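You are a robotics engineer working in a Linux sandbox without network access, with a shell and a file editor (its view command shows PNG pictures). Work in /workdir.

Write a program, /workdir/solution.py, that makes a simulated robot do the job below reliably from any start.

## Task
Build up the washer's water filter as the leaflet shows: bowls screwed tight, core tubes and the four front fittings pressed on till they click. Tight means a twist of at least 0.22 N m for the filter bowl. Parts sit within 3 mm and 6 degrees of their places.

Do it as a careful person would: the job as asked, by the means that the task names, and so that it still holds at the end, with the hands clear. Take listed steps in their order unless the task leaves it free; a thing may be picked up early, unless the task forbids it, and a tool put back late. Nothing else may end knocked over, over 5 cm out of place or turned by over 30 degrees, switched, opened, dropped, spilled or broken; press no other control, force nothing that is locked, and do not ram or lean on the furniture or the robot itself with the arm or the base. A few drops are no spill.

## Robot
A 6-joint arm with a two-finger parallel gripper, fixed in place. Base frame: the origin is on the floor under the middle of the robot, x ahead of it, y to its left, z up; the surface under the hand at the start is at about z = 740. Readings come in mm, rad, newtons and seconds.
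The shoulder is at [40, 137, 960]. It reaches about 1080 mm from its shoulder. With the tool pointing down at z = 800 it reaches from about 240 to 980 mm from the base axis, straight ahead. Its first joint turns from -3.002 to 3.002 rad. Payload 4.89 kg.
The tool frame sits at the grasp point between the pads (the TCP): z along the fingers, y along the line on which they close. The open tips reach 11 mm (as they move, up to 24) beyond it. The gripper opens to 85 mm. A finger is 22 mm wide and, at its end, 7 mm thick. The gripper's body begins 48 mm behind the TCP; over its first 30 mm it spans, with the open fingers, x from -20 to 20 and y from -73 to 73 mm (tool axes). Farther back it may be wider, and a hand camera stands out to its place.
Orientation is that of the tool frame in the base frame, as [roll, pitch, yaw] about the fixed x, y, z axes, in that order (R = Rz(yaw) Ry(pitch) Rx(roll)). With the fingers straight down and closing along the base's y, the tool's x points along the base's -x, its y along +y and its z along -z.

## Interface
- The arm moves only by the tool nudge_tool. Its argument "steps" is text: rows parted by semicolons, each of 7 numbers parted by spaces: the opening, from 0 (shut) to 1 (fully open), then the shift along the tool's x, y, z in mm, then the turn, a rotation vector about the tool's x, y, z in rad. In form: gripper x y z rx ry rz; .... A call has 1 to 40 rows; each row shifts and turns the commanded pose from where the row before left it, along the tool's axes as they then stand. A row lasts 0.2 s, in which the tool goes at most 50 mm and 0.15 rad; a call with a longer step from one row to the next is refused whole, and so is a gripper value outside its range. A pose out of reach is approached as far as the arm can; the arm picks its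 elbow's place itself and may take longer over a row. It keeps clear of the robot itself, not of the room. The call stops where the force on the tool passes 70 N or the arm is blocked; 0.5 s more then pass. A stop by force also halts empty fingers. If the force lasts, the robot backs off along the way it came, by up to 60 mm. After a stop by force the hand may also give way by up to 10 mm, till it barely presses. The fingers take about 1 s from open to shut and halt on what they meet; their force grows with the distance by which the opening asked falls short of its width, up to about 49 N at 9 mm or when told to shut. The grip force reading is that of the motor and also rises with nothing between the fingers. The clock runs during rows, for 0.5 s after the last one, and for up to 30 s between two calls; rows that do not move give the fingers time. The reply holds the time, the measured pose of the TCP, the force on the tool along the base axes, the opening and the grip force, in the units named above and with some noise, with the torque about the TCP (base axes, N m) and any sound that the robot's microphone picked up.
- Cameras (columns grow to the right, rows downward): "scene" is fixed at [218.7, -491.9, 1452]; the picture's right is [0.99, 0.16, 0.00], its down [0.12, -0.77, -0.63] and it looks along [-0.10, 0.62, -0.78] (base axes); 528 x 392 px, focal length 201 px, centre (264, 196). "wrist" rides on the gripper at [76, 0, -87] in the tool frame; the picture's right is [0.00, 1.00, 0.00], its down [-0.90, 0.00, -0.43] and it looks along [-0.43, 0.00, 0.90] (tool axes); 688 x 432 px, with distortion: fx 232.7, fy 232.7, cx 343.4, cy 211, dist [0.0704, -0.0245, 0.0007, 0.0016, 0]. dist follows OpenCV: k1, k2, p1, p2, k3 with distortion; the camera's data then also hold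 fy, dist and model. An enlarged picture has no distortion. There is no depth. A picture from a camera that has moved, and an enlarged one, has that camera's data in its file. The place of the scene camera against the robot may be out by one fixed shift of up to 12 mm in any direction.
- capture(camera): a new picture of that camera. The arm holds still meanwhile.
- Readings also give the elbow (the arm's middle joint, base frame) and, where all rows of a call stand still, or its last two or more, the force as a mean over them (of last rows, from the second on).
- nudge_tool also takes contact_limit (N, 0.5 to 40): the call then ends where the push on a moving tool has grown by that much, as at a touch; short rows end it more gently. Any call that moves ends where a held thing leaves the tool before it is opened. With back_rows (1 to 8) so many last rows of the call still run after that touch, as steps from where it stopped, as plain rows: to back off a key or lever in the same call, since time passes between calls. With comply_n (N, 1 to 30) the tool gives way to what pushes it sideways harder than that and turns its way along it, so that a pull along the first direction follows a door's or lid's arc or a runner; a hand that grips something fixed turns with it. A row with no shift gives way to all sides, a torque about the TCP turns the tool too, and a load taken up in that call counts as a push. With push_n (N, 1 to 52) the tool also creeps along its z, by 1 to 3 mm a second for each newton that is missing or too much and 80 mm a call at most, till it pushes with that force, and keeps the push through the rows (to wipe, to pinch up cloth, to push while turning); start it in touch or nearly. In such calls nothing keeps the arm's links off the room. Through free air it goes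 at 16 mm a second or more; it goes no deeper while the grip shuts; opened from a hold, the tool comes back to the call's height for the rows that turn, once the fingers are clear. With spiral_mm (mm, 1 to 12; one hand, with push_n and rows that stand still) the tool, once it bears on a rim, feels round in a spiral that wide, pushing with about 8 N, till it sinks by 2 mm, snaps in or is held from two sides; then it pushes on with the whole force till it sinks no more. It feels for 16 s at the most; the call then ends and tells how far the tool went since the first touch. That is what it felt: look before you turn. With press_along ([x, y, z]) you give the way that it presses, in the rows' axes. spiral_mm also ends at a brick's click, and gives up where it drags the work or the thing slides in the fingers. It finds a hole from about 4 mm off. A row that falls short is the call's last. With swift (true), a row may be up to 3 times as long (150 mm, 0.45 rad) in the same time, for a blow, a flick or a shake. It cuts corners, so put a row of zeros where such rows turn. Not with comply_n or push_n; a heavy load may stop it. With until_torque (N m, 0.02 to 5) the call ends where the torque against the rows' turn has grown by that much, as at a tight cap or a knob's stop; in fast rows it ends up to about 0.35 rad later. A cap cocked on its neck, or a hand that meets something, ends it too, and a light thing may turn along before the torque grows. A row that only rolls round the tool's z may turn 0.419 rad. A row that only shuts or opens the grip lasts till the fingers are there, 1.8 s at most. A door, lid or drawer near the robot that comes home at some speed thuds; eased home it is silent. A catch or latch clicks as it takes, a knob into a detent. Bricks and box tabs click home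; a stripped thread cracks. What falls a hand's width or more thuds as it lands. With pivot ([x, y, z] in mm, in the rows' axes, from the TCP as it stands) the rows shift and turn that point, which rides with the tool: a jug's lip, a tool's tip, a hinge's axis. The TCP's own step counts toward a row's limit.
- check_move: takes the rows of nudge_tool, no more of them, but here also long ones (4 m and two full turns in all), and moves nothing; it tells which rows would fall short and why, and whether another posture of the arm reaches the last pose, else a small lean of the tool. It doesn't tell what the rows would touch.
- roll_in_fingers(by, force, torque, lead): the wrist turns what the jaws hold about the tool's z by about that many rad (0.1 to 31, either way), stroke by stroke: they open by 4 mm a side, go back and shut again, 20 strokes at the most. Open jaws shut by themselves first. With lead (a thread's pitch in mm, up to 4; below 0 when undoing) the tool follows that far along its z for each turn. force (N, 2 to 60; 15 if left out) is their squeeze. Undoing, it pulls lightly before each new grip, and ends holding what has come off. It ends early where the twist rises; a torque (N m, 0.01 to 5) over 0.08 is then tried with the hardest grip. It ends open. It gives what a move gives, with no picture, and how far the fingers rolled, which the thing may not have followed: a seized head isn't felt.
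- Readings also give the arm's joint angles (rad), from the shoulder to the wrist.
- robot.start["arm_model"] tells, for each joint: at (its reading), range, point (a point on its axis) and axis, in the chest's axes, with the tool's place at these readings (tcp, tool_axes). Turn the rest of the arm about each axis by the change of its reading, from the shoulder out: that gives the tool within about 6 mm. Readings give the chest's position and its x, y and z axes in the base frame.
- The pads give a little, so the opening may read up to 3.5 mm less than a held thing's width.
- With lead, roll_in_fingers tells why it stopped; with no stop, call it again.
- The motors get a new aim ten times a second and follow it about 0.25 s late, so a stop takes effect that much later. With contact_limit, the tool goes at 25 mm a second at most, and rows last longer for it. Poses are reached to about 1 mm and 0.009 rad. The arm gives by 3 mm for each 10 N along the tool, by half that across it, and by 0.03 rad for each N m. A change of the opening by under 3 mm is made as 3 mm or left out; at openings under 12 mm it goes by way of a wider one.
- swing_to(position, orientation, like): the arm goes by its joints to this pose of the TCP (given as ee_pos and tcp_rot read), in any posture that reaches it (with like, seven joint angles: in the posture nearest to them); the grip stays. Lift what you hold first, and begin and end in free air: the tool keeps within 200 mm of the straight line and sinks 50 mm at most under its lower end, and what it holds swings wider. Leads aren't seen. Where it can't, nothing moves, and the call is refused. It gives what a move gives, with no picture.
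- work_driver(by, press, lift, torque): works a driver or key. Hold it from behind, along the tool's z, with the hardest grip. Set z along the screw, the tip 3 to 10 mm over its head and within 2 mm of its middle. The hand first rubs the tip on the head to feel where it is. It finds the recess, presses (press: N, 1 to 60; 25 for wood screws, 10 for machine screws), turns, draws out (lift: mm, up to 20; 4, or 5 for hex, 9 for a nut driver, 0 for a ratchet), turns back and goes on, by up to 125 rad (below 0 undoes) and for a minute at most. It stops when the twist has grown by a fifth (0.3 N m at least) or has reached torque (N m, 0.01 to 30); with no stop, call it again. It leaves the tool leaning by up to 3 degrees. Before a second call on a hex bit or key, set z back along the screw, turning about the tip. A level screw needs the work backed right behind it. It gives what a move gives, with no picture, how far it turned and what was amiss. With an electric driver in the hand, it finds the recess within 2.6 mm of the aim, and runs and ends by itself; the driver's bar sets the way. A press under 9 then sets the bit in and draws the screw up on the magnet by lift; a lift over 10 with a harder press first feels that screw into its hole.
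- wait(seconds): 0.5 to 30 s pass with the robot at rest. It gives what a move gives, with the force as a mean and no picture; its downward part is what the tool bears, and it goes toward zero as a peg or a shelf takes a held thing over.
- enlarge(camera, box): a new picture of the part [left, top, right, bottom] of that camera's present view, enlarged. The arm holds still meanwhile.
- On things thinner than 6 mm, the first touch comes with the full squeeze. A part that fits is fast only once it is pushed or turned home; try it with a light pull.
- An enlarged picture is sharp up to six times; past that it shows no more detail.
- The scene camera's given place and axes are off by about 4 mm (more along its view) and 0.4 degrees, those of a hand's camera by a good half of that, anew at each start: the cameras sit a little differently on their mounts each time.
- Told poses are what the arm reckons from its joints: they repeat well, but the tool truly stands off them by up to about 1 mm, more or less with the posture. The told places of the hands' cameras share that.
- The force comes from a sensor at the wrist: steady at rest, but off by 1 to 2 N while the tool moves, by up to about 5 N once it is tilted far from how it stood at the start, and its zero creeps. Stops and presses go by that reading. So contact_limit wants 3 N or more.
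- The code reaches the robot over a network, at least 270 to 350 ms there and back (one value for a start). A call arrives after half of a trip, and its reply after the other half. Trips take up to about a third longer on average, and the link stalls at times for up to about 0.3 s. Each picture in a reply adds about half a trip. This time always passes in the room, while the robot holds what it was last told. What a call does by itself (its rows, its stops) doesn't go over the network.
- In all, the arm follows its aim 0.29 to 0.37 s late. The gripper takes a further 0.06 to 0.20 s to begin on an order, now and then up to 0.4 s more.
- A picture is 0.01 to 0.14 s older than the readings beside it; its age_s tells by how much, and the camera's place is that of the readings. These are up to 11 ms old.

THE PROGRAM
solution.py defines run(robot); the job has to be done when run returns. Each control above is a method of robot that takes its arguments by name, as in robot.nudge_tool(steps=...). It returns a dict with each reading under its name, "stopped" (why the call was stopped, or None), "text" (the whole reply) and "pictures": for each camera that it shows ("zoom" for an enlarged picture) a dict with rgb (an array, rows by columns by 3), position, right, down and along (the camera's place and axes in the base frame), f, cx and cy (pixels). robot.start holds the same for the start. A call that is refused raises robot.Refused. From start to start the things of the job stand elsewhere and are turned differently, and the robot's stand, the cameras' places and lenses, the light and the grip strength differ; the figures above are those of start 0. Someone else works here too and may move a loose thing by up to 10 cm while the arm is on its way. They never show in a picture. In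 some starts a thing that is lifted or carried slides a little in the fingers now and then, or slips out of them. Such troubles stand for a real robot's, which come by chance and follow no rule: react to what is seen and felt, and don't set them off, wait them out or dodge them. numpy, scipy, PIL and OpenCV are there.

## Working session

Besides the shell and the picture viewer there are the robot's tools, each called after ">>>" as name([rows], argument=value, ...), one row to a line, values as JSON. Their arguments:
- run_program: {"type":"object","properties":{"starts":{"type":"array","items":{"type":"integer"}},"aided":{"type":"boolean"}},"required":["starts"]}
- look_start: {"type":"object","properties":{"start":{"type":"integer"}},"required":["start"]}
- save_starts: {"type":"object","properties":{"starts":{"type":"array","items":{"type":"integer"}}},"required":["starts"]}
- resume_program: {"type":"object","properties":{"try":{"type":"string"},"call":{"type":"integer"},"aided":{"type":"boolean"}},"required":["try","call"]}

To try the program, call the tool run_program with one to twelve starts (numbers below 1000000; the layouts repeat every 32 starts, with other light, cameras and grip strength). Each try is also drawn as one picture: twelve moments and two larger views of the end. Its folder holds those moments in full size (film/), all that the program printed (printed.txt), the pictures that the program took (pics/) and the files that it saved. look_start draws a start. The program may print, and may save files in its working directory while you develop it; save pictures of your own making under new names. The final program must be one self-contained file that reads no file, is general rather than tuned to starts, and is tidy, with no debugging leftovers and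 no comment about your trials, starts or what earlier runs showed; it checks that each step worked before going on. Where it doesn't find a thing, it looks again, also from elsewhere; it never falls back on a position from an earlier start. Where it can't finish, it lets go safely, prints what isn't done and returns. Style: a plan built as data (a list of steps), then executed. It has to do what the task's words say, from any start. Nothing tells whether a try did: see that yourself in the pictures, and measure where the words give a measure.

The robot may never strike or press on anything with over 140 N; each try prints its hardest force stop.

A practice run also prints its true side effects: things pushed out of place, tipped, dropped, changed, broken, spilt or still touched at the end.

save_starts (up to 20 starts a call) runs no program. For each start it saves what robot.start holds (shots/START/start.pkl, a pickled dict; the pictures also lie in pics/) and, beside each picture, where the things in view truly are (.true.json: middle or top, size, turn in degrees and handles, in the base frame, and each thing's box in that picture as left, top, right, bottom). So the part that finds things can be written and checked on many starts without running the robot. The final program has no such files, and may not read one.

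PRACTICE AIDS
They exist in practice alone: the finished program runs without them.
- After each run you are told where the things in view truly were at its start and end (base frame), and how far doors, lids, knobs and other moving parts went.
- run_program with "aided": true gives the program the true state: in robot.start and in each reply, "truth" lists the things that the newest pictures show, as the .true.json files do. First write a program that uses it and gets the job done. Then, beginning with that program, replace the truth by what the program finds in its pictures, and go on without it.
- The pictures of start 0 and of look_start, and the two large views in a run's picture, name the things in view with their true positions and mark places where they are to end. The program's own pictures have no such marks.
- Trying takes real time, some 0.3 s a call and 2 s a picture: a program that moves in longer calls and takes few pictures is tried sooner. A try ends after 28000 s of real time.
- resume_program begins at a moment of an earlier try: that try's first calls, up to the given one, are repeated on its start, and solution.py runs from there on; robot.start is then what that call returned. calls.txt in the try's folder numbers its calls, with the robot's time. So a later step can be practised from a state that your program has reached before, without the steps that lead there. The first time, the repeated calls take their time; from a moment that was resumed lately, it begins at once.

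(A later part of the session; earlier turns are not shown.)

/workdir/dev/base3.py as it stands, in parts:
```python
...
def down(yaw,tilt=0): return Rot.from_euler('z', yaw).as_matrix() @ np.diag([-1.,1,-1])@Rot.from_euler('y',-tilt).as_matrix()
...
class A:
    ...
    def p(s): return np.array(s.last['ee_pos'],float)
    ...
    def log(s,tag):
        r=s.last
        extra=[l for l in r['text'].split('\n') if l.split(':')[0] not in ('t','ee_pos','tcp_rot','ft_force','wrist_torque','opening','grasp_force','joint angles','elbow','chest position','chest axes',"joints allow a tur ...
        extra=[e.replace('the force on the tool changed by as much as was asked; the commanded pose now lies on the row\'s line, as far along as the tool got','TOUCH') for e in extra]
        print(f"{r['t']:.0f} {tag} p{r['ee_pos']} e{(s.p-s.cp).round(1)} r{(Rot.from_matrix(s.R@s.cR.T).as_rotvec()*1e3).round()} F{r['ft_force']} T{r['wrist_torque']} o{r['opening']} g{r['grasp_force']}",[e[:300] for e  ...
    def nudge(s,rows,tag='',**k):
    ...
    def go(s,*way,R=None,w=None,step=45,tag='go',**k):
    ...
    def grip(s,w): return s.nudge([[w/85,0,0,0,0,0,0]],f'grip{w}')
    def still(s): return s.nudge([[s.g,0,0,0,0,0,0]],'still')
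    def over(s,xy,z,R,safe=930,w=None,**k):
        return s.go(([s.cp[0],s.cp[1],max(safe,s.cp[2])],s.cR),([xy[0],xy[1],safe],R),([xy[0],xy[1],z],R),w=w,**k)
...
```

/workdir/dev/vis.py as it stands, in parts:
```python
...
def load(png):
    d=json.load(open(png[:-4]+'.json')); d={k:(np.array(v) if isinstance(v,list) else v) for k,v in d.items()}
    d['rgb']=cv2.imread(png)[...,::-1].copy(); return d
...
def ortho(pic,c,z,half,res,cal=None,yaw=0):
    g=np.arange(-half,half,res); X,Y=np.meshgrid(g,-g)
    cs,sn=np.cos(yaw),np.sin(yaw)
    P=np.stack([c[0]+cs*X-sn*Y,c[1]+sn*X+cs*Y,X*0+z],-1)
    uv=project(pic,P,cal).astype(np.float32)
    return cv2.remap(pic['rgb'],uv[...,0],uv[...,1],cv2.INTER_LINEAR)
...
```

View /tmp/m.png

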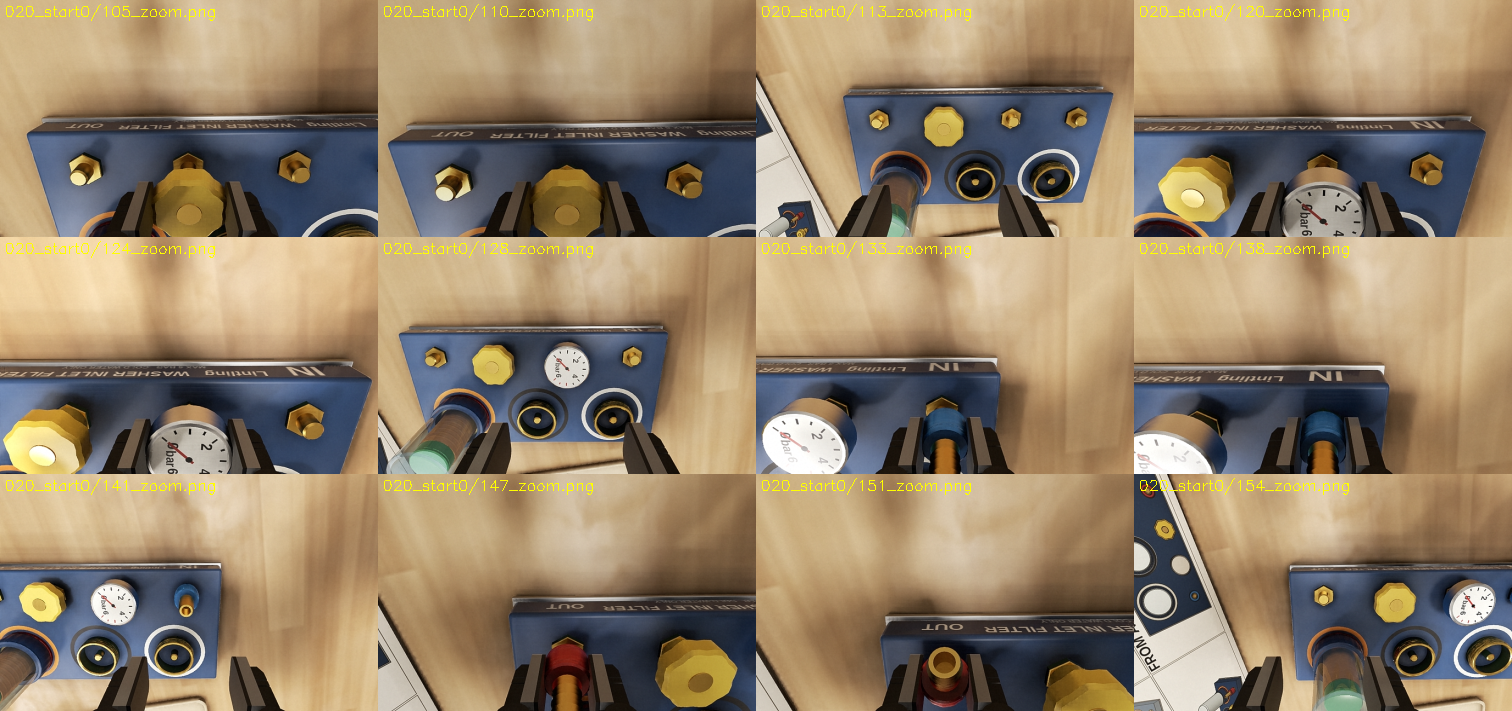

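```bash
cd /workdir && python3 - <<'E'
import json,collections
T=json.load(open('shots/0/pics/000_scene.true.json')); T=T if isinstance(T,list) else T.get('things',T)
c=collections.Counter()
for s in range(32):
  for cam in ('scene','wrist'):
    T=json.load(open(f'shots/{s}/pics/000_{cam}.true.json')); T=T if isinstance(T,list) else T.get('things',T)
    for t in T: c[t['name']]+=1
print(c)
E
sed 's/        print(f"{r\[/        if extra or 1: LOG.append(f"{r[/; s/,\[e\[:300\] for e in extra if not e.startswith(.mean.)\] or ..)/+str([e[:300] for e in extra if not e.startswith("mean")] or ""))/' dev/base3.py > solution.py && cat >> solution.py <<'E'
LOG=[]
def run(robot):
    a=A(robot)
    h=[t for t in robot.start['truth'] if t['name']=='filter head'][0]; C=np.array(h['centre'][:2])
    things=[]
    for az in (-0.05,.45,.9):
        a.go(([60+620*np.cos(az),620*np.sin(az),1050],down(az)))
        for t in robot.capture(camera='wrist')['truth']:
            if not any(u['name']==t['name'] and np.linalg.norm(np.subtract(u['centre'],t['centre']))<30 for u in things): things.append(t)
    LOG.append(str([(t['name'],t['centre']) for t in things]))
    order=[('ring',18,22.7),('tube',35,67),('t cartridge',55,63),('n cartridge',55,63),('cap',50,26),('bowl',70,91),('gauge',58,36),('wheel',55,38),('valve',55,38),('tail',42,28)]
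    def near(r,name,p):
        c=[t for t in r.get('truth',[]) if t['name']==name]
        return min(c,key=lambda t:np.linalg.norm(np.array(t['centre'][:2])-p[:2])) if c else None
    n=0
    for key,w,up in order:
        for t in [t for t in things if key in t['name']]:
            P=np.array(t['centre'][:2]); name=t['name']
            if np.hypot(P[0]-60,P[1])>890: continue
            R=down(np.radians(45)); off=R[:2,1]*(24 if key=='ring' else 0)
            a.over(P+off,900,R,w=w,safe=950)
            t1=near(robot.capture(camera='wrist'),name,P)
            if t1 is None or np.linalg.norm(np.array(t1['centre'][:2])-P)>3: print(f"{a.last['t']:.0f}",'MOVED before',name,t['centre'],t1 and (t1['centre'],t1['yaw'],t1['tilt'],t1['foot_top_z'])); continue
            z=t1['foot_top_z'][0]+up
            a.z(z+30); t2=near(a.last,name,P)
            if np.linalg.norm(np.array(t2['centre'][:2])-P)>3: print(f"{a.last['t']:.0f}",'MOVED in descent',name,t['centre'],t2['centre'],t2['tilt']); a.z(950); continue
            a.z(z); a.grip(0); t2=near(a.last,name,P); rel0=np.array(t2['centre'])-a.p; o0=a.last['opening']; n+=1
            def chk(tag):
                t3=near(a.last,name,a.p); d=a.R.T@(np.array(t3['centre'])-a.p-rel0)
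                LOG.append(f"  {name} {tag} {d.round(1)} {t3['tilt']}")
                if np.linalg.norm(d)>2 or t3['tilt']>2: print(f"{a.last['t']:.0f}",n,name,tag,d.round(1),'tilt',t3['tilt'],t3['foot_top_z'],a.last['opening'],a.last['stopped'],'heard' in a.last['text'])
                return np.linalg.norm(d)>25
            a.z(z+120); 
            if chk('lift'): a.grip(w); continue
            a.go([*C,z+120]); 
            if chk('carry'): a.grip(w); continue
            a.still()
            a.go([*(P+off),z+120]); 
            if chk('back'): a.grip(w); continue
            a.z(z+20); a.z(z,step=3,contact_limit=4); a.grip(w); a.z(950)
    print('picked',n)
    open('log.txt','w').write('\n'.join(LOG))
E
grep -n "LOG.append" solution.py | head -2; python3 -c "import ast;ast.parse(open('solution.py').read())"
```

```text
Counter({'seal ring': 192, 'core tube': 192, 'filter bowl': 192, 'cartridge cap': 190, 'filter head': 64, 'sediment cartridge': 64, 'carbon cartridge': 64, 'resin cartridge': 64, 'inlet hose tail': 2})
19:        if extra or 1: LOG.append(f"{r['t']:.0f} {tag} p{r['ee_pos']} e{(s.p-s.cp).round(1)} r{(Rot.from_matrix(s.R@s.cR.T).as_rotvec()*1e3).round()} F{r['ft_force']} T{r['wrist_torque']} o{r['opening']} g{r['grasp_force']}"+str([e[:300] for e in extra if not e.startswith("mean")] or ""))
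73:    LOG.append(str([(t['name'],t['centre']) for t in things]))
```

>>> run_program(starts=[1,2,3,4,5,6], aided=true)

```text
start 1: the program ran to its end; ended at 261 s after 148 calls; force stops 0; side effects: none; picture: runs/021_start1/film.png
truly, at the start (base frame, mm): filter head middle [683.0, 328.0, 763.0], turned 68.0 degrees; seal ring middle [374.0, 587.0, 755.0], turned -45.0 degrees; sediment cartridge middle [651.0, 622.0, 780.0], turned -45.0 degrees; cartridge cap middle [477.0, 689.0, 752.0], turned -45.0 degrees; seal ring middle [435.0, 527.0, 755.0], turned -45.0 degrees; carbon cartridge middle [530.0, 742.0, 780.0], turned -45.0 degrees; cartridge cap middle [537.0, 629.0, 752.0], turned -45.0 degrees; seal ring middle [495.0, 467.0, 755.0], turned -45.0 degrees; resin cartridge middle [590.0, 682.0, 780.0], turned -45.0 degrees; cartridge cap middle [598.0, 569.0, 752.0], turned -45.0 degrees; core tube middle [428.0, 640.0, 784.0], turned -45.0 degrees; filter bowl middle [951.0, 301.0, 793.0], turned -45.0 degrees; core tube middle [488.0, 580.0, 784.0], turned -45.0 degrees; filter bowl middle [1011.0, 240.0, 793.0], turned -45.0 degrees; core tube middle [548.0, 520.0, 784.0], turned -45.0 degrees; filter bowl middle [1071.0, 180.0, 793.0], turned -45.0 degrees
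truly, at the end (base frame, mm): filter head middle [683.0, 328.0, 763.0], turned 68.0 degrees; seal ring middle [374.0, 587.0, 755.0], turned -45.0 degrees; sediment cartridge middle [651.0, 622.0, 780.0], turned -45.0 degrees; cartridge cap middle [472.0, 637.0, 752.0], turned -41.0 degrees; seal ring middle [436.0, 527.0, 755.0], turned -40.0 degrees; carbon cartridge middle [530.0, 742.0, 780.0], turned -45.0 degrees; cartridge cap middle [537.0, 629.0, 752.0], turned -45.0 degrees; seal ring middle [495.0, 467.0, 755.0], turned -44.0 degrees; resin cartridge middle [591.0, 682.0, 780.0], turned -45.0 degrees; cartridge cap middle [598.0, 569.0, 752.0], turned -45.0 degrees; core tube middle [606.0, 421.0, 779.0], turned -55.0 degrees; filter bowl middle [951.0, 301.0, 793.0], turned -45.0 degrees; core tube middle [488.0, 580.0, 784.0], turned -45.0 degrees; filter bowl middle [1011.0, 240.0, 793.0], turned -45.0 degrees; core tube middle [548.0, 520.0, 784.0], turned -45.0 degrees; filter bowl middle [1071.0, 180.0, 793.0], turned -45.0 degrees
91 4 core tube carry [-11.  104.2 125.6] tilt 0 [740.0, 819.0] 0.0 stopped in row 9: the held thing left the tool; the commanded pose is now the measured one True
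172 8 carbon cartridge lift [ 0.4  0.1 15. ] tilt 0 [850.0, 920.0] 34.6 None False
175 8 carbon cartridge carry [ 0.3  0.4 15.3] tilt 0 [849.0, 919.0] 34.6 None False
180 8 carbon cartridge back [-0.   0.8 15.2] tilt 0 [850.0, 920.0] 34.6 None False
214 MOVED in descent cartridge cap [477.0, 689.0, 752.0] [475.0, 667.0, 752.0] 0
picked 11

start 2: the program ran to its end; ended at 307 s after 162 calls; force stops 0; side effects: none; picture: runs/021_start2/film.png
truly, at the start (base frame, mm): filter head middle [668.0, 180.0, 763.0], turned -146.0 degrees; seal ring middle [374.0, 445.0, 755.0], turned -45.0 degrees; sediment cartridge middle [651.0, 481.0, 780.0], turned -45.0 degrees; cartridge cap middle [477.0, 548.0, 752.0], turned -45.0 degrees; seal ring middle [435.0, 385.0, 755.0], turned -45.0 degrees; carbon cartridge middle [530.0, 601.0, 780.0], turned -45.0 degrees; cartridge cap middle [537.0, 488.0, 752.0], turned -45.0 degrees; seal ring middle [495.0, 325.0, 755.0], turned -45.0 degrees; resin cartridge middle [590.0, 541.0, 780.0], turned -45.0 degrees; cartridge cap middle [598.0, 428.0, 752.0], turned -45.0 degrees; core tube middle [428.0, 498.0, 784.0], turned -45.0 degrees; filter bowl middle [951.0, 159.0, 793.0], turned -45.0 degrees; core tube middle [488.0, 438.0, 784.0], turned -45.0 degrees; filter bowl middle [1011.0, 99.0, 793.0], turned -45.0 degrees; core tube middle [548.0, 378.0, 784.0], turned -45.0 degrees; filter bowl middle [1071.0, 39.0, 793.0], turned -45.0 degrees
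truly, at the end (base frame, mm): filter head middle [668.0, 180.0, 763.0], turned -146.0 degrees; seal ring middle [374.0, 446.0, 755.0], turned -45.0 degrees; sediment cartridge middle [651.0, 480.0, 780.0], turned -45.0 degrees; cartridge cap middle [478.0, 548.0, 752.0], turned -45.0 degrees; seal ring middle [435.0, 385.0, 755.0], turned -45.0 degrees; carbon cartridge middle [530.0, 600.0, 780.0], turned -45.0 degrees; cartridge cap middle [537.0, 488.0, 752.0], turned -45.0 degrees; seal ring middle [495.0, 325.0, 755.0], turned -45.0 degrees; resin cartridge middle [591.0, 541.0, 780.0], turned -45.0 degrees; cartridge cap middle [598.0, 427.0, 752.0], turned -45.0 degrees; core tube middle [428.0, 498.0, 784.0], turned -45.0 degrees; filter bowl middle [951.0, 159.0, 793.0], turned -45.0 degrees; core tube middle [488.0, 438.0, 784.0], turned -45.0 degrees; filter bowl middle [1011.0, 99.0, 793.0], turned -45.0 degrees; core tube middle [548.0, 378.0, 784.0], turned -45.0 degrees; filter bowl middle [1071.0, 39.0, 793.0], turned -45.0 degrees
picked 12

start 3: the program ran to its end; ended at 262 s after 155 calls; force stops 0; side effects: none; picture: runs/021_start3/film.png
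truly, at the start (base frame, mm): filter head middle [758.0, 188.0, 763.0], turned -47.0 degrees; seal ring middle [410.0, 410.0, 755.0], turned -45.0 degrees; sediment cartridge middle [686.0, 445.0, 780.0], turned -45.0 degrees; cartridge cap middle [513.0, 513.0, 752.0], turned -45.0 degrees; seal ring middle [470.0, 350.0, 755.0], turned -45.0 degrees; carbon cartridge middle [566.0, 566.0, 780.0], turned -45.0 degrees; cartridge cap middle [573.0, 453.0, 752.0], turned -45.0 degrees; seal ring middle [530.0, 290.0, 755.0], turned -45.0 degrees; resin cartridge middle [626.0, 506.0, 780.0], turned -45.0 degrees; cartridge cap middle [633.0, 392.0, 752.0], turned -45.0 degrees; core tube middle [463.0, 463.0, 784.0], turned -45.0 degrees; filter bowl middle [986.0, 124.0, 793.0], turned -45.0 degrees; core tube middle [523.0, 403.0, 784.0], turned -45.0 degrees; filter bowl middle [1047.0, 64.0, 793.0], turned -45.0 degrees; core tube middle [583.0, 343.0, 784.0], turned -45.0 degrees; filter bowl middle [1107.0, 4.0, 793.0], turned -45.0 degrees
truly, at the end (base frame, mm): filter head middle [758.0, 188.0, 763.0], turned -47.0 degrees; seal ring middle [410.0, 411.0, 755.0], turned -43.0 degrees; sediment cartridge middle [686.0, 446.0, 780.0], turned -45.0 degrees; cartridge cap middle [514.0, 513.0, 752.0], turned -60.0 degrees; seal ring middle [470.0, 351.0, 755.0], turned -44.0 degrees; carbon cartridge middle [566.0, 566.0, 780.0], turned -45.0 degrees; cartridge cap middle [572.0, 453.0, 752.0], turned -45.0 degrees; seal ring middle [530.0, 290.0, 755.0], turned -46.0 degrees; resin cartridge middle [626.0, 506.0, 780.0], turned -45.0 degrees; cartridge cap middle [642.0, 437.0, 752.0], turned -33.0 degrees; core tube middle [463.0, 463.0, 784.0],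 turned -45.0 degrees; filter bowl middle [986.0, 124.0, 793.0], turned -45.0 degrees; core tube middle [723.0, 222.0, 810.0], turned -55.0 degrees; filter bowl middle [1047.0, 64.0, 793.0], turned -45.0 degrees; core tube middle [583.0, 343.0, 784.0], turned -63.0 degrees; filter bowl middle [1107.0, 4.0, 793.0], turned -45.0 degrees
114 5 core tube back [ -5.5 -85.3  96.6] tilt 0 [770.0, 849.0] 0.0 stopped in row 4: the held thing left the tool; the commanded pose is now the measured one True
261 MOVED in descent cartridge cap [633.0, 392.0, 752.0] [639.0, 419.0, 752.0] 0
picked 11

start 4: the program ran to its end; ended at 305 s after 170 calls; force stops 0; side effects: none; picture: runs/021_start4/film.png
truly, at the start (base frame, mm): filter head middle [711.0, 161.0, 763.0], turned 46.0 degrees; seal ring middle [410.0, 410.0, 755.0], turned -45.0 degrees; sediment cartridge middle [686.0, 446.0, 780.0], turned -45.0 degrees; cartridge cap middle [512.0, 513.0, 752.0], turned -45.0 degrees; seal ring middle [470.0, 350.0, 755.0], turned -45.0 degrees; carbon cartridge middle [565.0, 566.0, 780.0], turned -45.0 degrees; cartridge cap middle [573.0, 453.0, 752.0], turned -45.0 degrees; seal ring middle [530.0, 290.0, 755.0], turned -45.0 degrees; resin cartridge middle [626.0, 506.0, 780.0], turned -45.0 degrees; cartridge cap middle [633.0, 393.0, 752.0], turned -45.0 degrees; core tube middle [463.0, 463.0, 784.0], turned -45.0 degrees; filter bowl middle [986.0, 124.0, 793.0], turned -45.0 degrees; core tube middle [523.0, 403.0, 784.0], turned -45.0 degrees; filter bowl middle [1046.0, 64.0, 793.0], turned -45.0 degrees; core tube middle [583.0, 343.0, 784.0], turned -45.0 degrees; filter bowl middle [1107.0, 4.0, 793.0], turned -45.0 degrees
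truly, at the end (base frame, mm): filter head middle [711.0, 161.0, 763.0], turned 46.0 degrees; seal ring middle [409.0, 410.0, 755.0], turned -45.0 degrees; sediment cartridge middle [685.0, 447.0, 780.0], turned -45.0 degrees; cartridge cap middle [512.0, 514.0, 752.0], turned -45.0 degrees; seal ring middle [469.0, 350.0, 755.0], turned -45.0 degrees; carbon cartridge middle [565.0, 567.0, 780.0], turned -45.0 degrees; cartridge cap middle [572.0, 453.0, 752.0], turned -45.0 degrees; seal ring middle [529.0, 291.0, 755.0], turned -46.0 degrees; resin cartridge middle [626.0, 506.0, 780.0], turned -45.0 degrees; cartridge cap middle [632.0, 393.0, 752.0], turned -45.0 degrees; core tube middle [462.0, 464.0, 784.0], turned -45.0 degrees; filter bowl middle [986.0, 124.0, 793.0], turned -45.0 degrees; core tube middle [523.0, 403.0, 784.0], turned -46.0 degrees; filter bowl middle [1046.0, 64.0, 793.0], turned -45.0 degrees; core tube middle [584.0, 343.0, 784.0], turned -44.0 degrees; filter bowl middle [1107.0, 4.0, 793.0], turned -45.0 degrees
picked 12

start 5: the program ran to its end; ended at 321 s after 179 calls; force stops 0; side effects: none; picture: runs/021_start5/film.png
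truly, at the start (base frame, mm): filter head middle [722.0, 377.0, 763.0], turned -45.0 degrees; seal ring middle [374.0, 587.0, 755.0], turned -45.0 degrees; sediment cartridge middle [651.0, 622.0, 780.0], turned -45.0 degrees; cartridge cap middle [477.0, 689.0, 752.0], turned -45.0 degrees; seal ring middle [435.0, 527.0, 755.0], turned -45.0 degrees; carbon cartridge middle [530.0, 742.0, 780.0], turned -45.0 degrees; cartridge cap middle [537.0, 629.0, 752.0], turned -45.0 degrees; seal ring middle [495.0, 467.0, 755.0], turned -45.0 degrees; resin cartridge middle [590.0, 682.0, 780.0], turned -45.0 degrees; cartridge cap middle [598.0, 569.0, 752.0], turned -45.0 degrees; core tube middle [428.0, 640.0, 784.0], turned -45.0 degrees; filter bowl middle [951.0, 301.0, 793.0], turned -45.0 degrees; core tube middle [488.0, 580.0, 784.0], turned -45.0 degrees; filter bowl middle [1011.0, 240.0, 793.0], turned -45.0 degrees; core tube middle [548.0, 520.0, 784.0], turned -45.0 degrees; filter bowl middle [1071.0, 180.0, 793.0], turned -45.0 degrees
truly, at the end (base frame, mm): filter head middle [722.0, 377.0, 763.0], turned -45.0 degrees; seal ring middle [374.0, 587.0, 755.0], turned -45.0 degrees; sediment cartridge middle [650.0, 622.0, 780.0], turned -45.0 degrees; cartridge cap middle [478.0, 690.0, 752.0], turned -46.0 degrees; seal ring middle [436.0, 528.0, 755.0], turned -43.0 degrees; carbon cartridge middle [532.0, 743.0, 780.0], turned -45.0 degrees; cartridge cap middle [537.0, 629.0, 752.0], turned -45.0 degrees; seal ring middle [495.0, 467.0, 755.0], turned -44.0 degrees; resin cartridge middle [591.0, 684.0, 780.0], turned -44.0 degrees; cartridge cap middle [598.0, 569.0, 752.0], turned -45.0 degrees; core tube middle [428.0, 640.0, 784.0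], turned -46.0 degrees; filter bowl middle [951.0, 301.0, 793.0], turned -45.0 degrees; core tube middle [488.0, 579.0, 784.0], turned -45.0 degrees; filter bowl middle [1011.0, 240.0, 793.0], turned -45.0 degrees; core tube middle [547.0, 520.0, 784.0], turned -45.0 degrees; filter bowl middle [1071.0, 180.0, 793.0], turned -45.0 degrees
picked 12

start 6: the program ran to its end; ended at 314 s after 160 calls; force stops 0; side effects: none; picture: runs/021_start6/film.png
truly, at the start (base frame, mm): filter head middle [639.0, 284.0, 763.0], turned -131.0 degrees; seal ring middle [339.0, 552.0, 755.0], turned -45.0 degrees; sediment cartridge middle [615.0, 587.0, 780.0], turned -45.0 degrees; cartridge cap middle [442.0, 654.0, 752.0], turned -45.0 degrees; seal ring middle [399.0, 491.0, 755.0], turned -45.0 degrees; carbon cartridge middle [495.0, 707.0, 780.0], turned -45.0 degrees; cartridge cap middle [502.0, 594.0, 752.0], turned -45.0 degrees; seal ring middle [459.0, 431.0, 755.0], turned -45.0 degrees; resin cartridge middle [555.0, 647.0, 780.0], turned -45.0 degrees; cartridge cap middle [562.0, 534.0, 752.0], turned -45.0 degrees; core tube middle [392.0, 604.0, 784.0], turned -45.0 degrees; filter bowl middle [916.0, 265.0, 793.0], turned -45.0 degrees; core tube middle [452.0, 544.0, 784.0], turned -45.0 degrees; filter bowl middle [976.0, 205.0, 793.0], turned -45.0 degrees; core tube middle [513.0, 484.0, 784.0], turned -45.0 degrees; filter bowl middle [1036.0, 145.0, 793.0], turned -45.0 degrees
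truly, at the end (base frame, mm): filter head middle [639.0, 284.0, 763.0], turned -131.0 degrees; seal ring middle [338.0, 553.0, 755.0], turned -44.0 degrees; sediment cartridge middle [615.0, 587.0, 780.0], turned -45.0 degrees; cartridge cap middle [442.0, 654.0, 752.0], turned -45.0 degrees; seal ring middle [399.0, 491.0, 755.0], turned -46.0 degrees; carbon cartridge middle [495.0, 707.0, 780.0], turned -45.0 degrees; cartridge cap middle [502.0, 594.0, 752.0], turned -45.0 degrees; seal ring middle [459.0, 431.0, 755.0], turned -46.0 degrees; resin cartridge middle [556.0, 648.0, 780.0], turned -45.0 degrees; cartridge cap middle [537.0, 516.0, 752.0], turned -40.0 degrees; core tube middle [392.0, 605.0, 784.0], turned -45.0 degrees; filter bowl middle [916.0, 265.0, 793.0], turned -45.0 degrees; core tube middle [453.0, 544.0, 784.0], turned -45.0 degrees; filter bowl middle [976.0, 205.0, 793.0], turned -45.0 degrees; core tube middle [513.0, 483.0, 784.0], turned -46.0 degrees; filter bowl middle [1036.0, 145.0, 793.0], turned -45.0 degrees
312 MOVED in descent cartridge cap [562.0, 534.0, 752.0] [537.0, 516.0, 752.0] 0
picked 11
```

```bash
cd /workdir; grep -B4 -A3 "left the tool" runs/021_start1/log.txt runs/021_start3/log.txt | cut -c1-330; head -1 runs/021_start1/log.txt | cut -c1-100; grep -h "core tube'" runs/021_start*/log.txt | grep -o "'[a-z ]*\(tail\|gauge\|wheel\|valve\)[a-z ]*', [^)]*" | head
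```

```text
runs/021_start1/log.txt-85 go p[428.6, 640.1, 811.8] e[ 0.6  0.1 -0.2] r[ 2. -1.  0.] F[0.5, 0.0, -0.2] T[0.03, 0.06, 0.02] o35.3 g0.1
runs/021_start1/log.txt-87 grip0 p[428.6, 640.2, 811.8] e[ 0.6  0.2 -0.2] r[ 2. -1.  0.] F[0.0, 0.3, 0.0] T[0.02, 0.01, 0.01] o14.8 g59.9
runs/021_start1/log.txt-89 go p[428.2, 639.5, 931.9] e[ 0.2 -0.5 -0.1] r[ 2. -1.  0.] F[-0.2, -0.2, -0.7] T[0.02, -0.03, 0.0] o14.8 g59.4
runs/021_start1/log.txt-  core tube lift [-0.8  0.2  0.1] 0
runs/021_start1/log.txt:91 go p[672.5, 340.4, 932.2] e[0. 0. 0.] r[0. 0. 0.] F[-0.1, 0.1, -0.2] T[-0.05, -0.02, 0.02] o0.0 g45.4['heard: thud', 'stopped in row 9: the held thing left the tool; the commanded pose is now the measured one']
runs/021_start1/log.txt-  core tube carry [-11.  104.2 125.6] 0
runs/021_start1/log.txt-93 grip35 p[672.5, 340.5, 932.1] e[ 0.   0.1 -0.1] r[-1. -1. -0.] F[-0.1, 0.4, -0.3] T[-0.1, -0.01, 0.02] o35.0 g0.1
runs/021_start1/log.txt-96 go p[488.3, 580.2, 899.6] e[ 0.3  0.2 -0.4] r[ 2. -1.  0.] F[0.4, 0.0, -0.3] T[0.0, 0.05, 0.03] o35.0 g0.1
--
runs/021_start3/log.txt-  core tube lift [-0.1 -1.3  0.7] 0
runs/021_start3/log.txt-111 go p[757.9, 188.4, 933.0] e[-0.1  0.4  1. ] r[-3. -5.  1.] F[0.2, 0.1, 0.1] T[-0.01, 0.01, -0.02] o14.7 g45.3
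runs/021_start3/log.txt-  core tube carry [-0.7 -0.4  0.6] 0
runs/021_start3/log.txt-113 still p[758.0, 187.2, 933.1] e[ 0.  -0.8  1.1] r[-3. -5.  1.] F[0.0, 0.0, 0.1] T[0.01, 0.01, -0.01] o14.7 g45.8
runs/021_start3/log.txt:114 go p[658.5, 278.5, 932.1] e[0. 0. 0.] r[0. 0. 0.] F[-0.2, 0.0, -0.1] T[0.01, -0.02, 0.0] o0.0 g33.6['heard: thud', 'stopped in row 4: the held thing left the tool; the commanded pose is now the measured one']
runs/021_start3/log.txt-  core tube back [ -5.5 -85.3  96.6] 0
runs/021_start3/log.txt-116 grip35 p[658.3, 278.8, 932.0] e[-0.2  0.3 -0.1] r[1. 1. 0.] F[0.1, 0.3, 0.0] T[-0.02, 0.03, -0.01] o34.8 g0.1
runs/021_start3/log.txt-118 go p[582.4, 343.1, 899.9] e[-0.6  0.1 -0.1] r[ 1. -2.  1.] F[0.4, 0.4, 0.4] T[-0.06, 0.06, 0.01] o34.8 g0.1
2 go p[679.0, -30.8, 1049.7] e[-0.2  0.2 -0.3] r[2. 2. 1.] F[0.2, 0.1, 0.4] T[-0.01, 0.01, 0.02] o85
```

View /workdir/runs/021_start3/film.png

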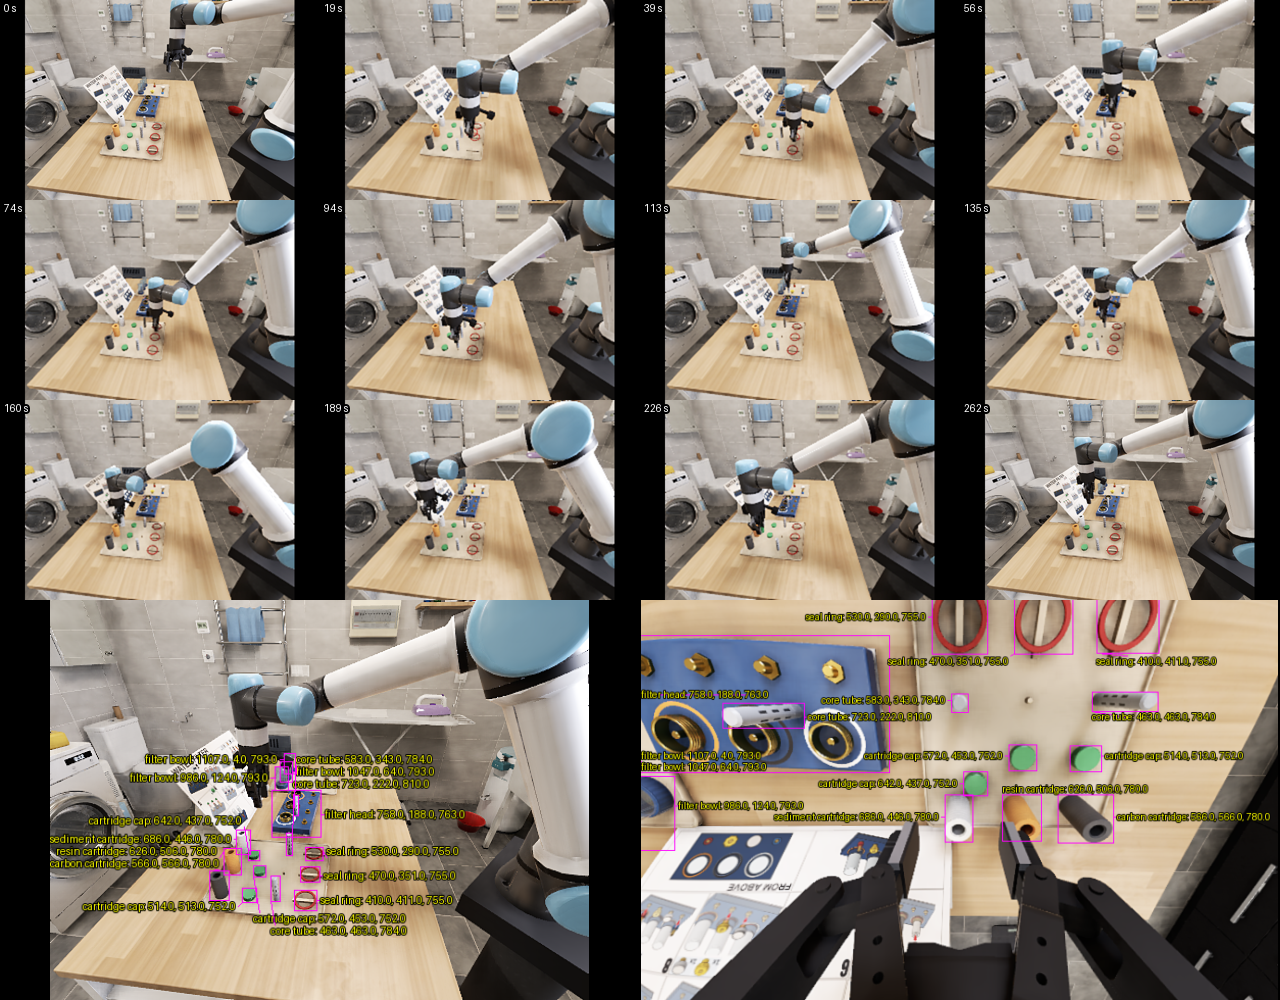

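```bash
cd /workdir && python3 - <<'E'
import sys; sys.path.insert(0,'dev')
from vis import *
np.set_printoptions(precision=1,suppress=True,linewidth=170)
for s in (0,5,17):
    S=pickle.load(open(f'shots/{s}/start.pkl','rb')); m=S['arm_model']
    if s==0: print(m); print(S.keys())
    print(s,S['chest position'],[j['point'] for j in m['joints']][:2] if 'joints' in m else '', {k:v for k,v in S['pictures']['wrist'].items() if k in('f','fy','cx','cy','dist')})
rows=[]
for s in range(32):
    T=json.load(open(f'shots/{s}/pics/000_scene.true.json')); T=T if isinstance(T,list) else T.get('things',T)
    d=lambda t:np.hypot(t['centre'][0]-60,t['centre'][1])
    g=lambda k:sorted(round(d(t)) for t in T if k in t['name'])
    h=[t for t in T if 'head' in t['name']][0]; sed=[t for t in T if 'sedi' in t['name']][0]
    uv=lambda p:np.array([p[0]-p[1],p[0]+p[1]])/2**.5
    a=np.radians(h['yaw']); W=lambda x,y:np.array([h['centre'][0]+np.cos(a)*x-np.sin(a)*y,h['centre'][1]+np.sin(a)*x+np.cos(a)*y])
    pins=[W(x,-43) for x in (-100,100)]; cams=[uv(W(x,-43-96))-uv(sed['centre']) for x in (-100,100)]
    az=[np.degrees(np.arctan2(t['centre'][1],t['centre'][0]-60)) for t in T]
    print(s,'cart',max(g('t cartridge')+g('n cartridge')),'bowls',g('bowl'),'ring',min(g('ring')),'pins',[round(np.hypot(p[0]-60,p[1])) for p in pins],'cam v',round(max(c[1] for c in cams)),'head v',round(max((uv(W(x,y))-uv(sed['centre']))[1] for x in(-137,137) for y in (-69,69))),'az',round(min(az)),round(max(az)))
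E
```

```text
{'at': [0.14573, 0.02234, 0.0, 1.81951, 1.84097, 1.57324, 0.14504], 'range': [[-2.96706, 2.96706], [-1.65806, 1.95477], [0.0, 0.0], [0.03491, 2.86234], [-1.15192, 4.76475], [-2.96706, 2.96706], [-3.05433, 3.05433]], 'point': [[60.0, 0.0, 0.0], [40.0, 136.5, 0.0], [40.0, 136.5, 0.0], [68.4, 8.3, 424.9], [442.1, 63.1, 319.9], [423.6, 188.8, 319.9], [522.5, 203.0, 219.8]], 'axis': [[0.0, 0.0, 1.0], [-0.1451, 0.9894, 0.0], [0.0, 0.0, 0.0], [-0.1451, 0.9894, 0.0], [0.1451, -0.9894, 0.0], [-0.9894, -0.1451, 0.0009], [-0.0005, -0.0025, -1.0]], 'slides': [False, False, False, False, False, False, False], 'tcp': [522.5, 202.7, 77.8], 'tool_axes': [[-1.0, -0.0006, 0.0005], [-0.0006, 1.0, -0.0025], [-0.0005, -0.0025, -1.0]]}
dict_keys(['stopped', 'text', 't', 'ee_pos', 'tcp_rot', 'ft_force', 'wrist_torque', 'opening', 'grasp_force', 'joint angles', 'elbow', 'chest position', 'chest axes', 'pictures', 'arm_model'])
0 [0.0, 0.1, 960.1]  {'f': 232.7, 'cx': 343.4, 'cy': 211.0, 'fy': 232.7, 'dist': array([ 0.1, -0. ,  0. ,  0. ,  0. ])}
5 [0.0, 0.0, 960.1]  {'f': 232.7, 'cx': 343.4, 'cy': 211.0, 'fy': 232.7, 'dist': array([ 0.1, -0. ,  0. ,  0. ,  0. ])}
17 [0.2, 0.1, 960.0]  {'f': 232.7, 'cx': 343.4, 'cy': 211.0, 'fy': 232.7, 'dist': array([ 0.1, -0. ,  0. ,  0. ,  0. ])}
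0 cart 771 bowls [878, 926, 979] ring 538 pins [535, 730] cam v -99 head v -23 az 4 60
1 cart 878 bowls [940, 981, 1027] ring 638 pins [663, 809] cam v -39 head v -32 az 10 62
2 cart 763 bowls [905, 956, 1012] ring 537 pins [720, 526] cam v -76 head v -53 az 2 55
3 cart 768 bowls [934, 989, 1047] ring 539 pins [642, 740] cam v -266 head v -57 az 0 50
4 cart 769 bowls [934, 988, 1047] ring 539 pins [615, 778] cam v -81 head v -46 az 0 50
5 cart 878 bowls [940, 981, 1027] ring 638 pins [699, 755] cam v -262 head v -54 az 10 62
6 cart 830 bowls [896, 939, 987] ring 587 pins [725, 536] cam v -107 head v -56 az 8 63
7 cart 878 bowls [940, 981, 1027] ring 638 pins [593, 792] cam v -144 head v -48 az 10 62
8 cart 878 bowls [940, 981, 1027] ring 638 pins [811, 611] cam v -47 head v -35 az 10 62
9 cart 869 bowls [963, 1007, 1057] ring 638 pins [858, 659] cam v -1 head v 10 az 8 58
10 cart 813 bowls [946, 996, 1050] ring 588 pins [800, 602] cam v -22 head v 5 az 4 54
11 cart 878 bowls [940, 981, 1027] ring 638 pins [740, 600] cam v -175 head v -33 az 10 62
12 cart 769 bowls [934, 988, 1047] ring 539 pins [574, 773] cam v -185 head v -20 az 0 50
13 cart 869 bowls [963, 1007, 1057] ring 638 pins [860, 664] cam v 8 head v 9 az 8 58
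14 cart 843 bowls [873, 912, 958] ring 592 pins [557, 753] cam v -77 head v -33 az 11 67
15 cart 820 bowls [920, 966, 1017] ring 588 pins [635, 810] cam v -16 head v 10 az 6 59
16 cart 763 bowls [905, 956, 1012] ring 537 pins [620, 805] cam v -85 head v -9 az 2 55
17 cart 820 bowls [920, 966, 1017] ring 588 pins [800, 601] cam v -12 head v -2 az 6 59
18 cart 891 bowls [920, 957, 1000] ring 641 pins [773, 574] cam v -74 head v -53 az 12 66
19 cart 813 bowls [946, 996, 1050] ring 588 pins [735, 579] cam v -137 head v -48 az 4 54
20 cart 795 bowls [829, 870, 917] ring 542 pins [543, 639] cam v -262 head v -51 az 9 69
21 cart 782 bowls [852, 896, 947] ring 538 pins [642, 499] cam v -171 head v -40 az 7 65
22 cart 820 bowls [920, 966, 1017] ring 588 pins [682, 755] cam v -228 head v -19 az 6 59
23 cart 830 bowls [896, 939, 987] ring 587 pins [770, 579] cam v -56 head v 6 az 8 63
24 cart 771 bowls [878, 926, 979] ring 538 pins [547, 655] cam v -301 head v -89 az 4 60
25 cart 891 bowls [920, 957, 1000] ring 641 pins [798, 646] cam v -12 head v -42 az 12 66
26 cart 878 bowls [940, 981, 1027] ring 638 pins [656, 838] cam v -39 head v -10 az 10 62
27 cart 843 bowls [873, 912, 958] ring 592 pins [571, 766] cam v -77 head v -25 az 11 67
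28 cart 869 bowls [963, 1007, 1057] ring 638 pins [650, 822] cam v -94 head v -62 az 8 58
29 cart 830 bowls [896, 939, 987] ring 587 pins [754, 599] cam v -106 head v 7 az 8 63
30 cart 813 bowls [946, 995, 1050] ring 588 pins [813, 637] cam v -50 head v 5 az 4 54
31 cart 843 bowls [873, 912, 958] ring 592 pins [784, 644] cam v 28 head v -8 az 11 67
```

```bash
cd /workdir && python3 - <<'E'
import cv2,glob,numpy as np
fs=sorted(glob.glob('runs/021_start3/film/*'));print(fs)
a=cv2.imread(fs[3]); print(a.shape)
E
ls runs/004_start0/pics runs/005_start0/pics | head -40; grep -h -i -A3 "check" runs/00[5-9]_start0/printed.txt | head -20 | cut -c1-400
```

```text
['runs/021_start3/film/00_0s.png', 'runs/021_start3/film/01_19s.png', 'runs/021_start3/film/02_39s.png', 'runs/021_start3/film/03_56s.png', 'runs/021_start3/film/04_74s.png', 'runs/021_start3/film/05_94s.png', 'runs/021_start3/film/06_113s.png', 'runs/021_start3/film/07_135s.png', 'runs/021_start3/film/08_160s.png', 'runs/021_start3/film/09_189s.png', 'runs/021_start3/film/10_226s.png', 'runs/021_start3/film/11_262s.png']
(400, 640, 3)
runs/004_start0/pics:
000_scene.json
000_scene.png
000_wrist.json
000_wrist.png
003_wrist.json
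003_wrist.png
004_zoom.json
004_zoom.png
005_zoom.json
005_zoom.png
006_zoom.json
006_zoom.png
008_zoom.json
008_zoom.png

runs/005_start0/pics:
000_scene.json
000_scene.png
000_wrist.json
000_wrist.png
003_wrist.json
003_wrist.png
004_zoom.json
004_zoom.png
006_zoom.json
006_zoom.png
007_zoom.json
007_zoom.png
008_zoom.json
008_zoom.png
009_zoom.json
009_zoom.png
010_zoom.json
010_zoom.png
011_zoom.json
011_zoom.png
012_zoom.json
012_zoom.png
013_zoom.json
```

```bash
cd /workdir && python3 - <<'E'
import sys; sys.path.insert(0,'dev')
from vis import *
fs=sorted(glob.glob('runs/021_start3/pics/*_wrist.png'))
ims=[]
c=np.array([686.,445]); 
for f in fs[1:4]:
    p=load(f); im=ortho(p,c+np.array([1,-1])*200/2**.5+np.array([1,1])*-60/2**.5,741,560,1.4,yaw=-np.pi/4)[170:650]
    ims.append(im); print(p['position'])
cv2.imwrite('/tmp/m.png',np.vstack([np.hstack(ims[:2]),np.hstack([ims[2],cv2.resize(load(fs[2])['rgb'],(800,480))])])[...,::-1])
E
```

```text
[ 604.4  -27.5 1137.5]
[ 551.3  236.8 1137.7]
[ 398.8  426.2 1138.5]
```

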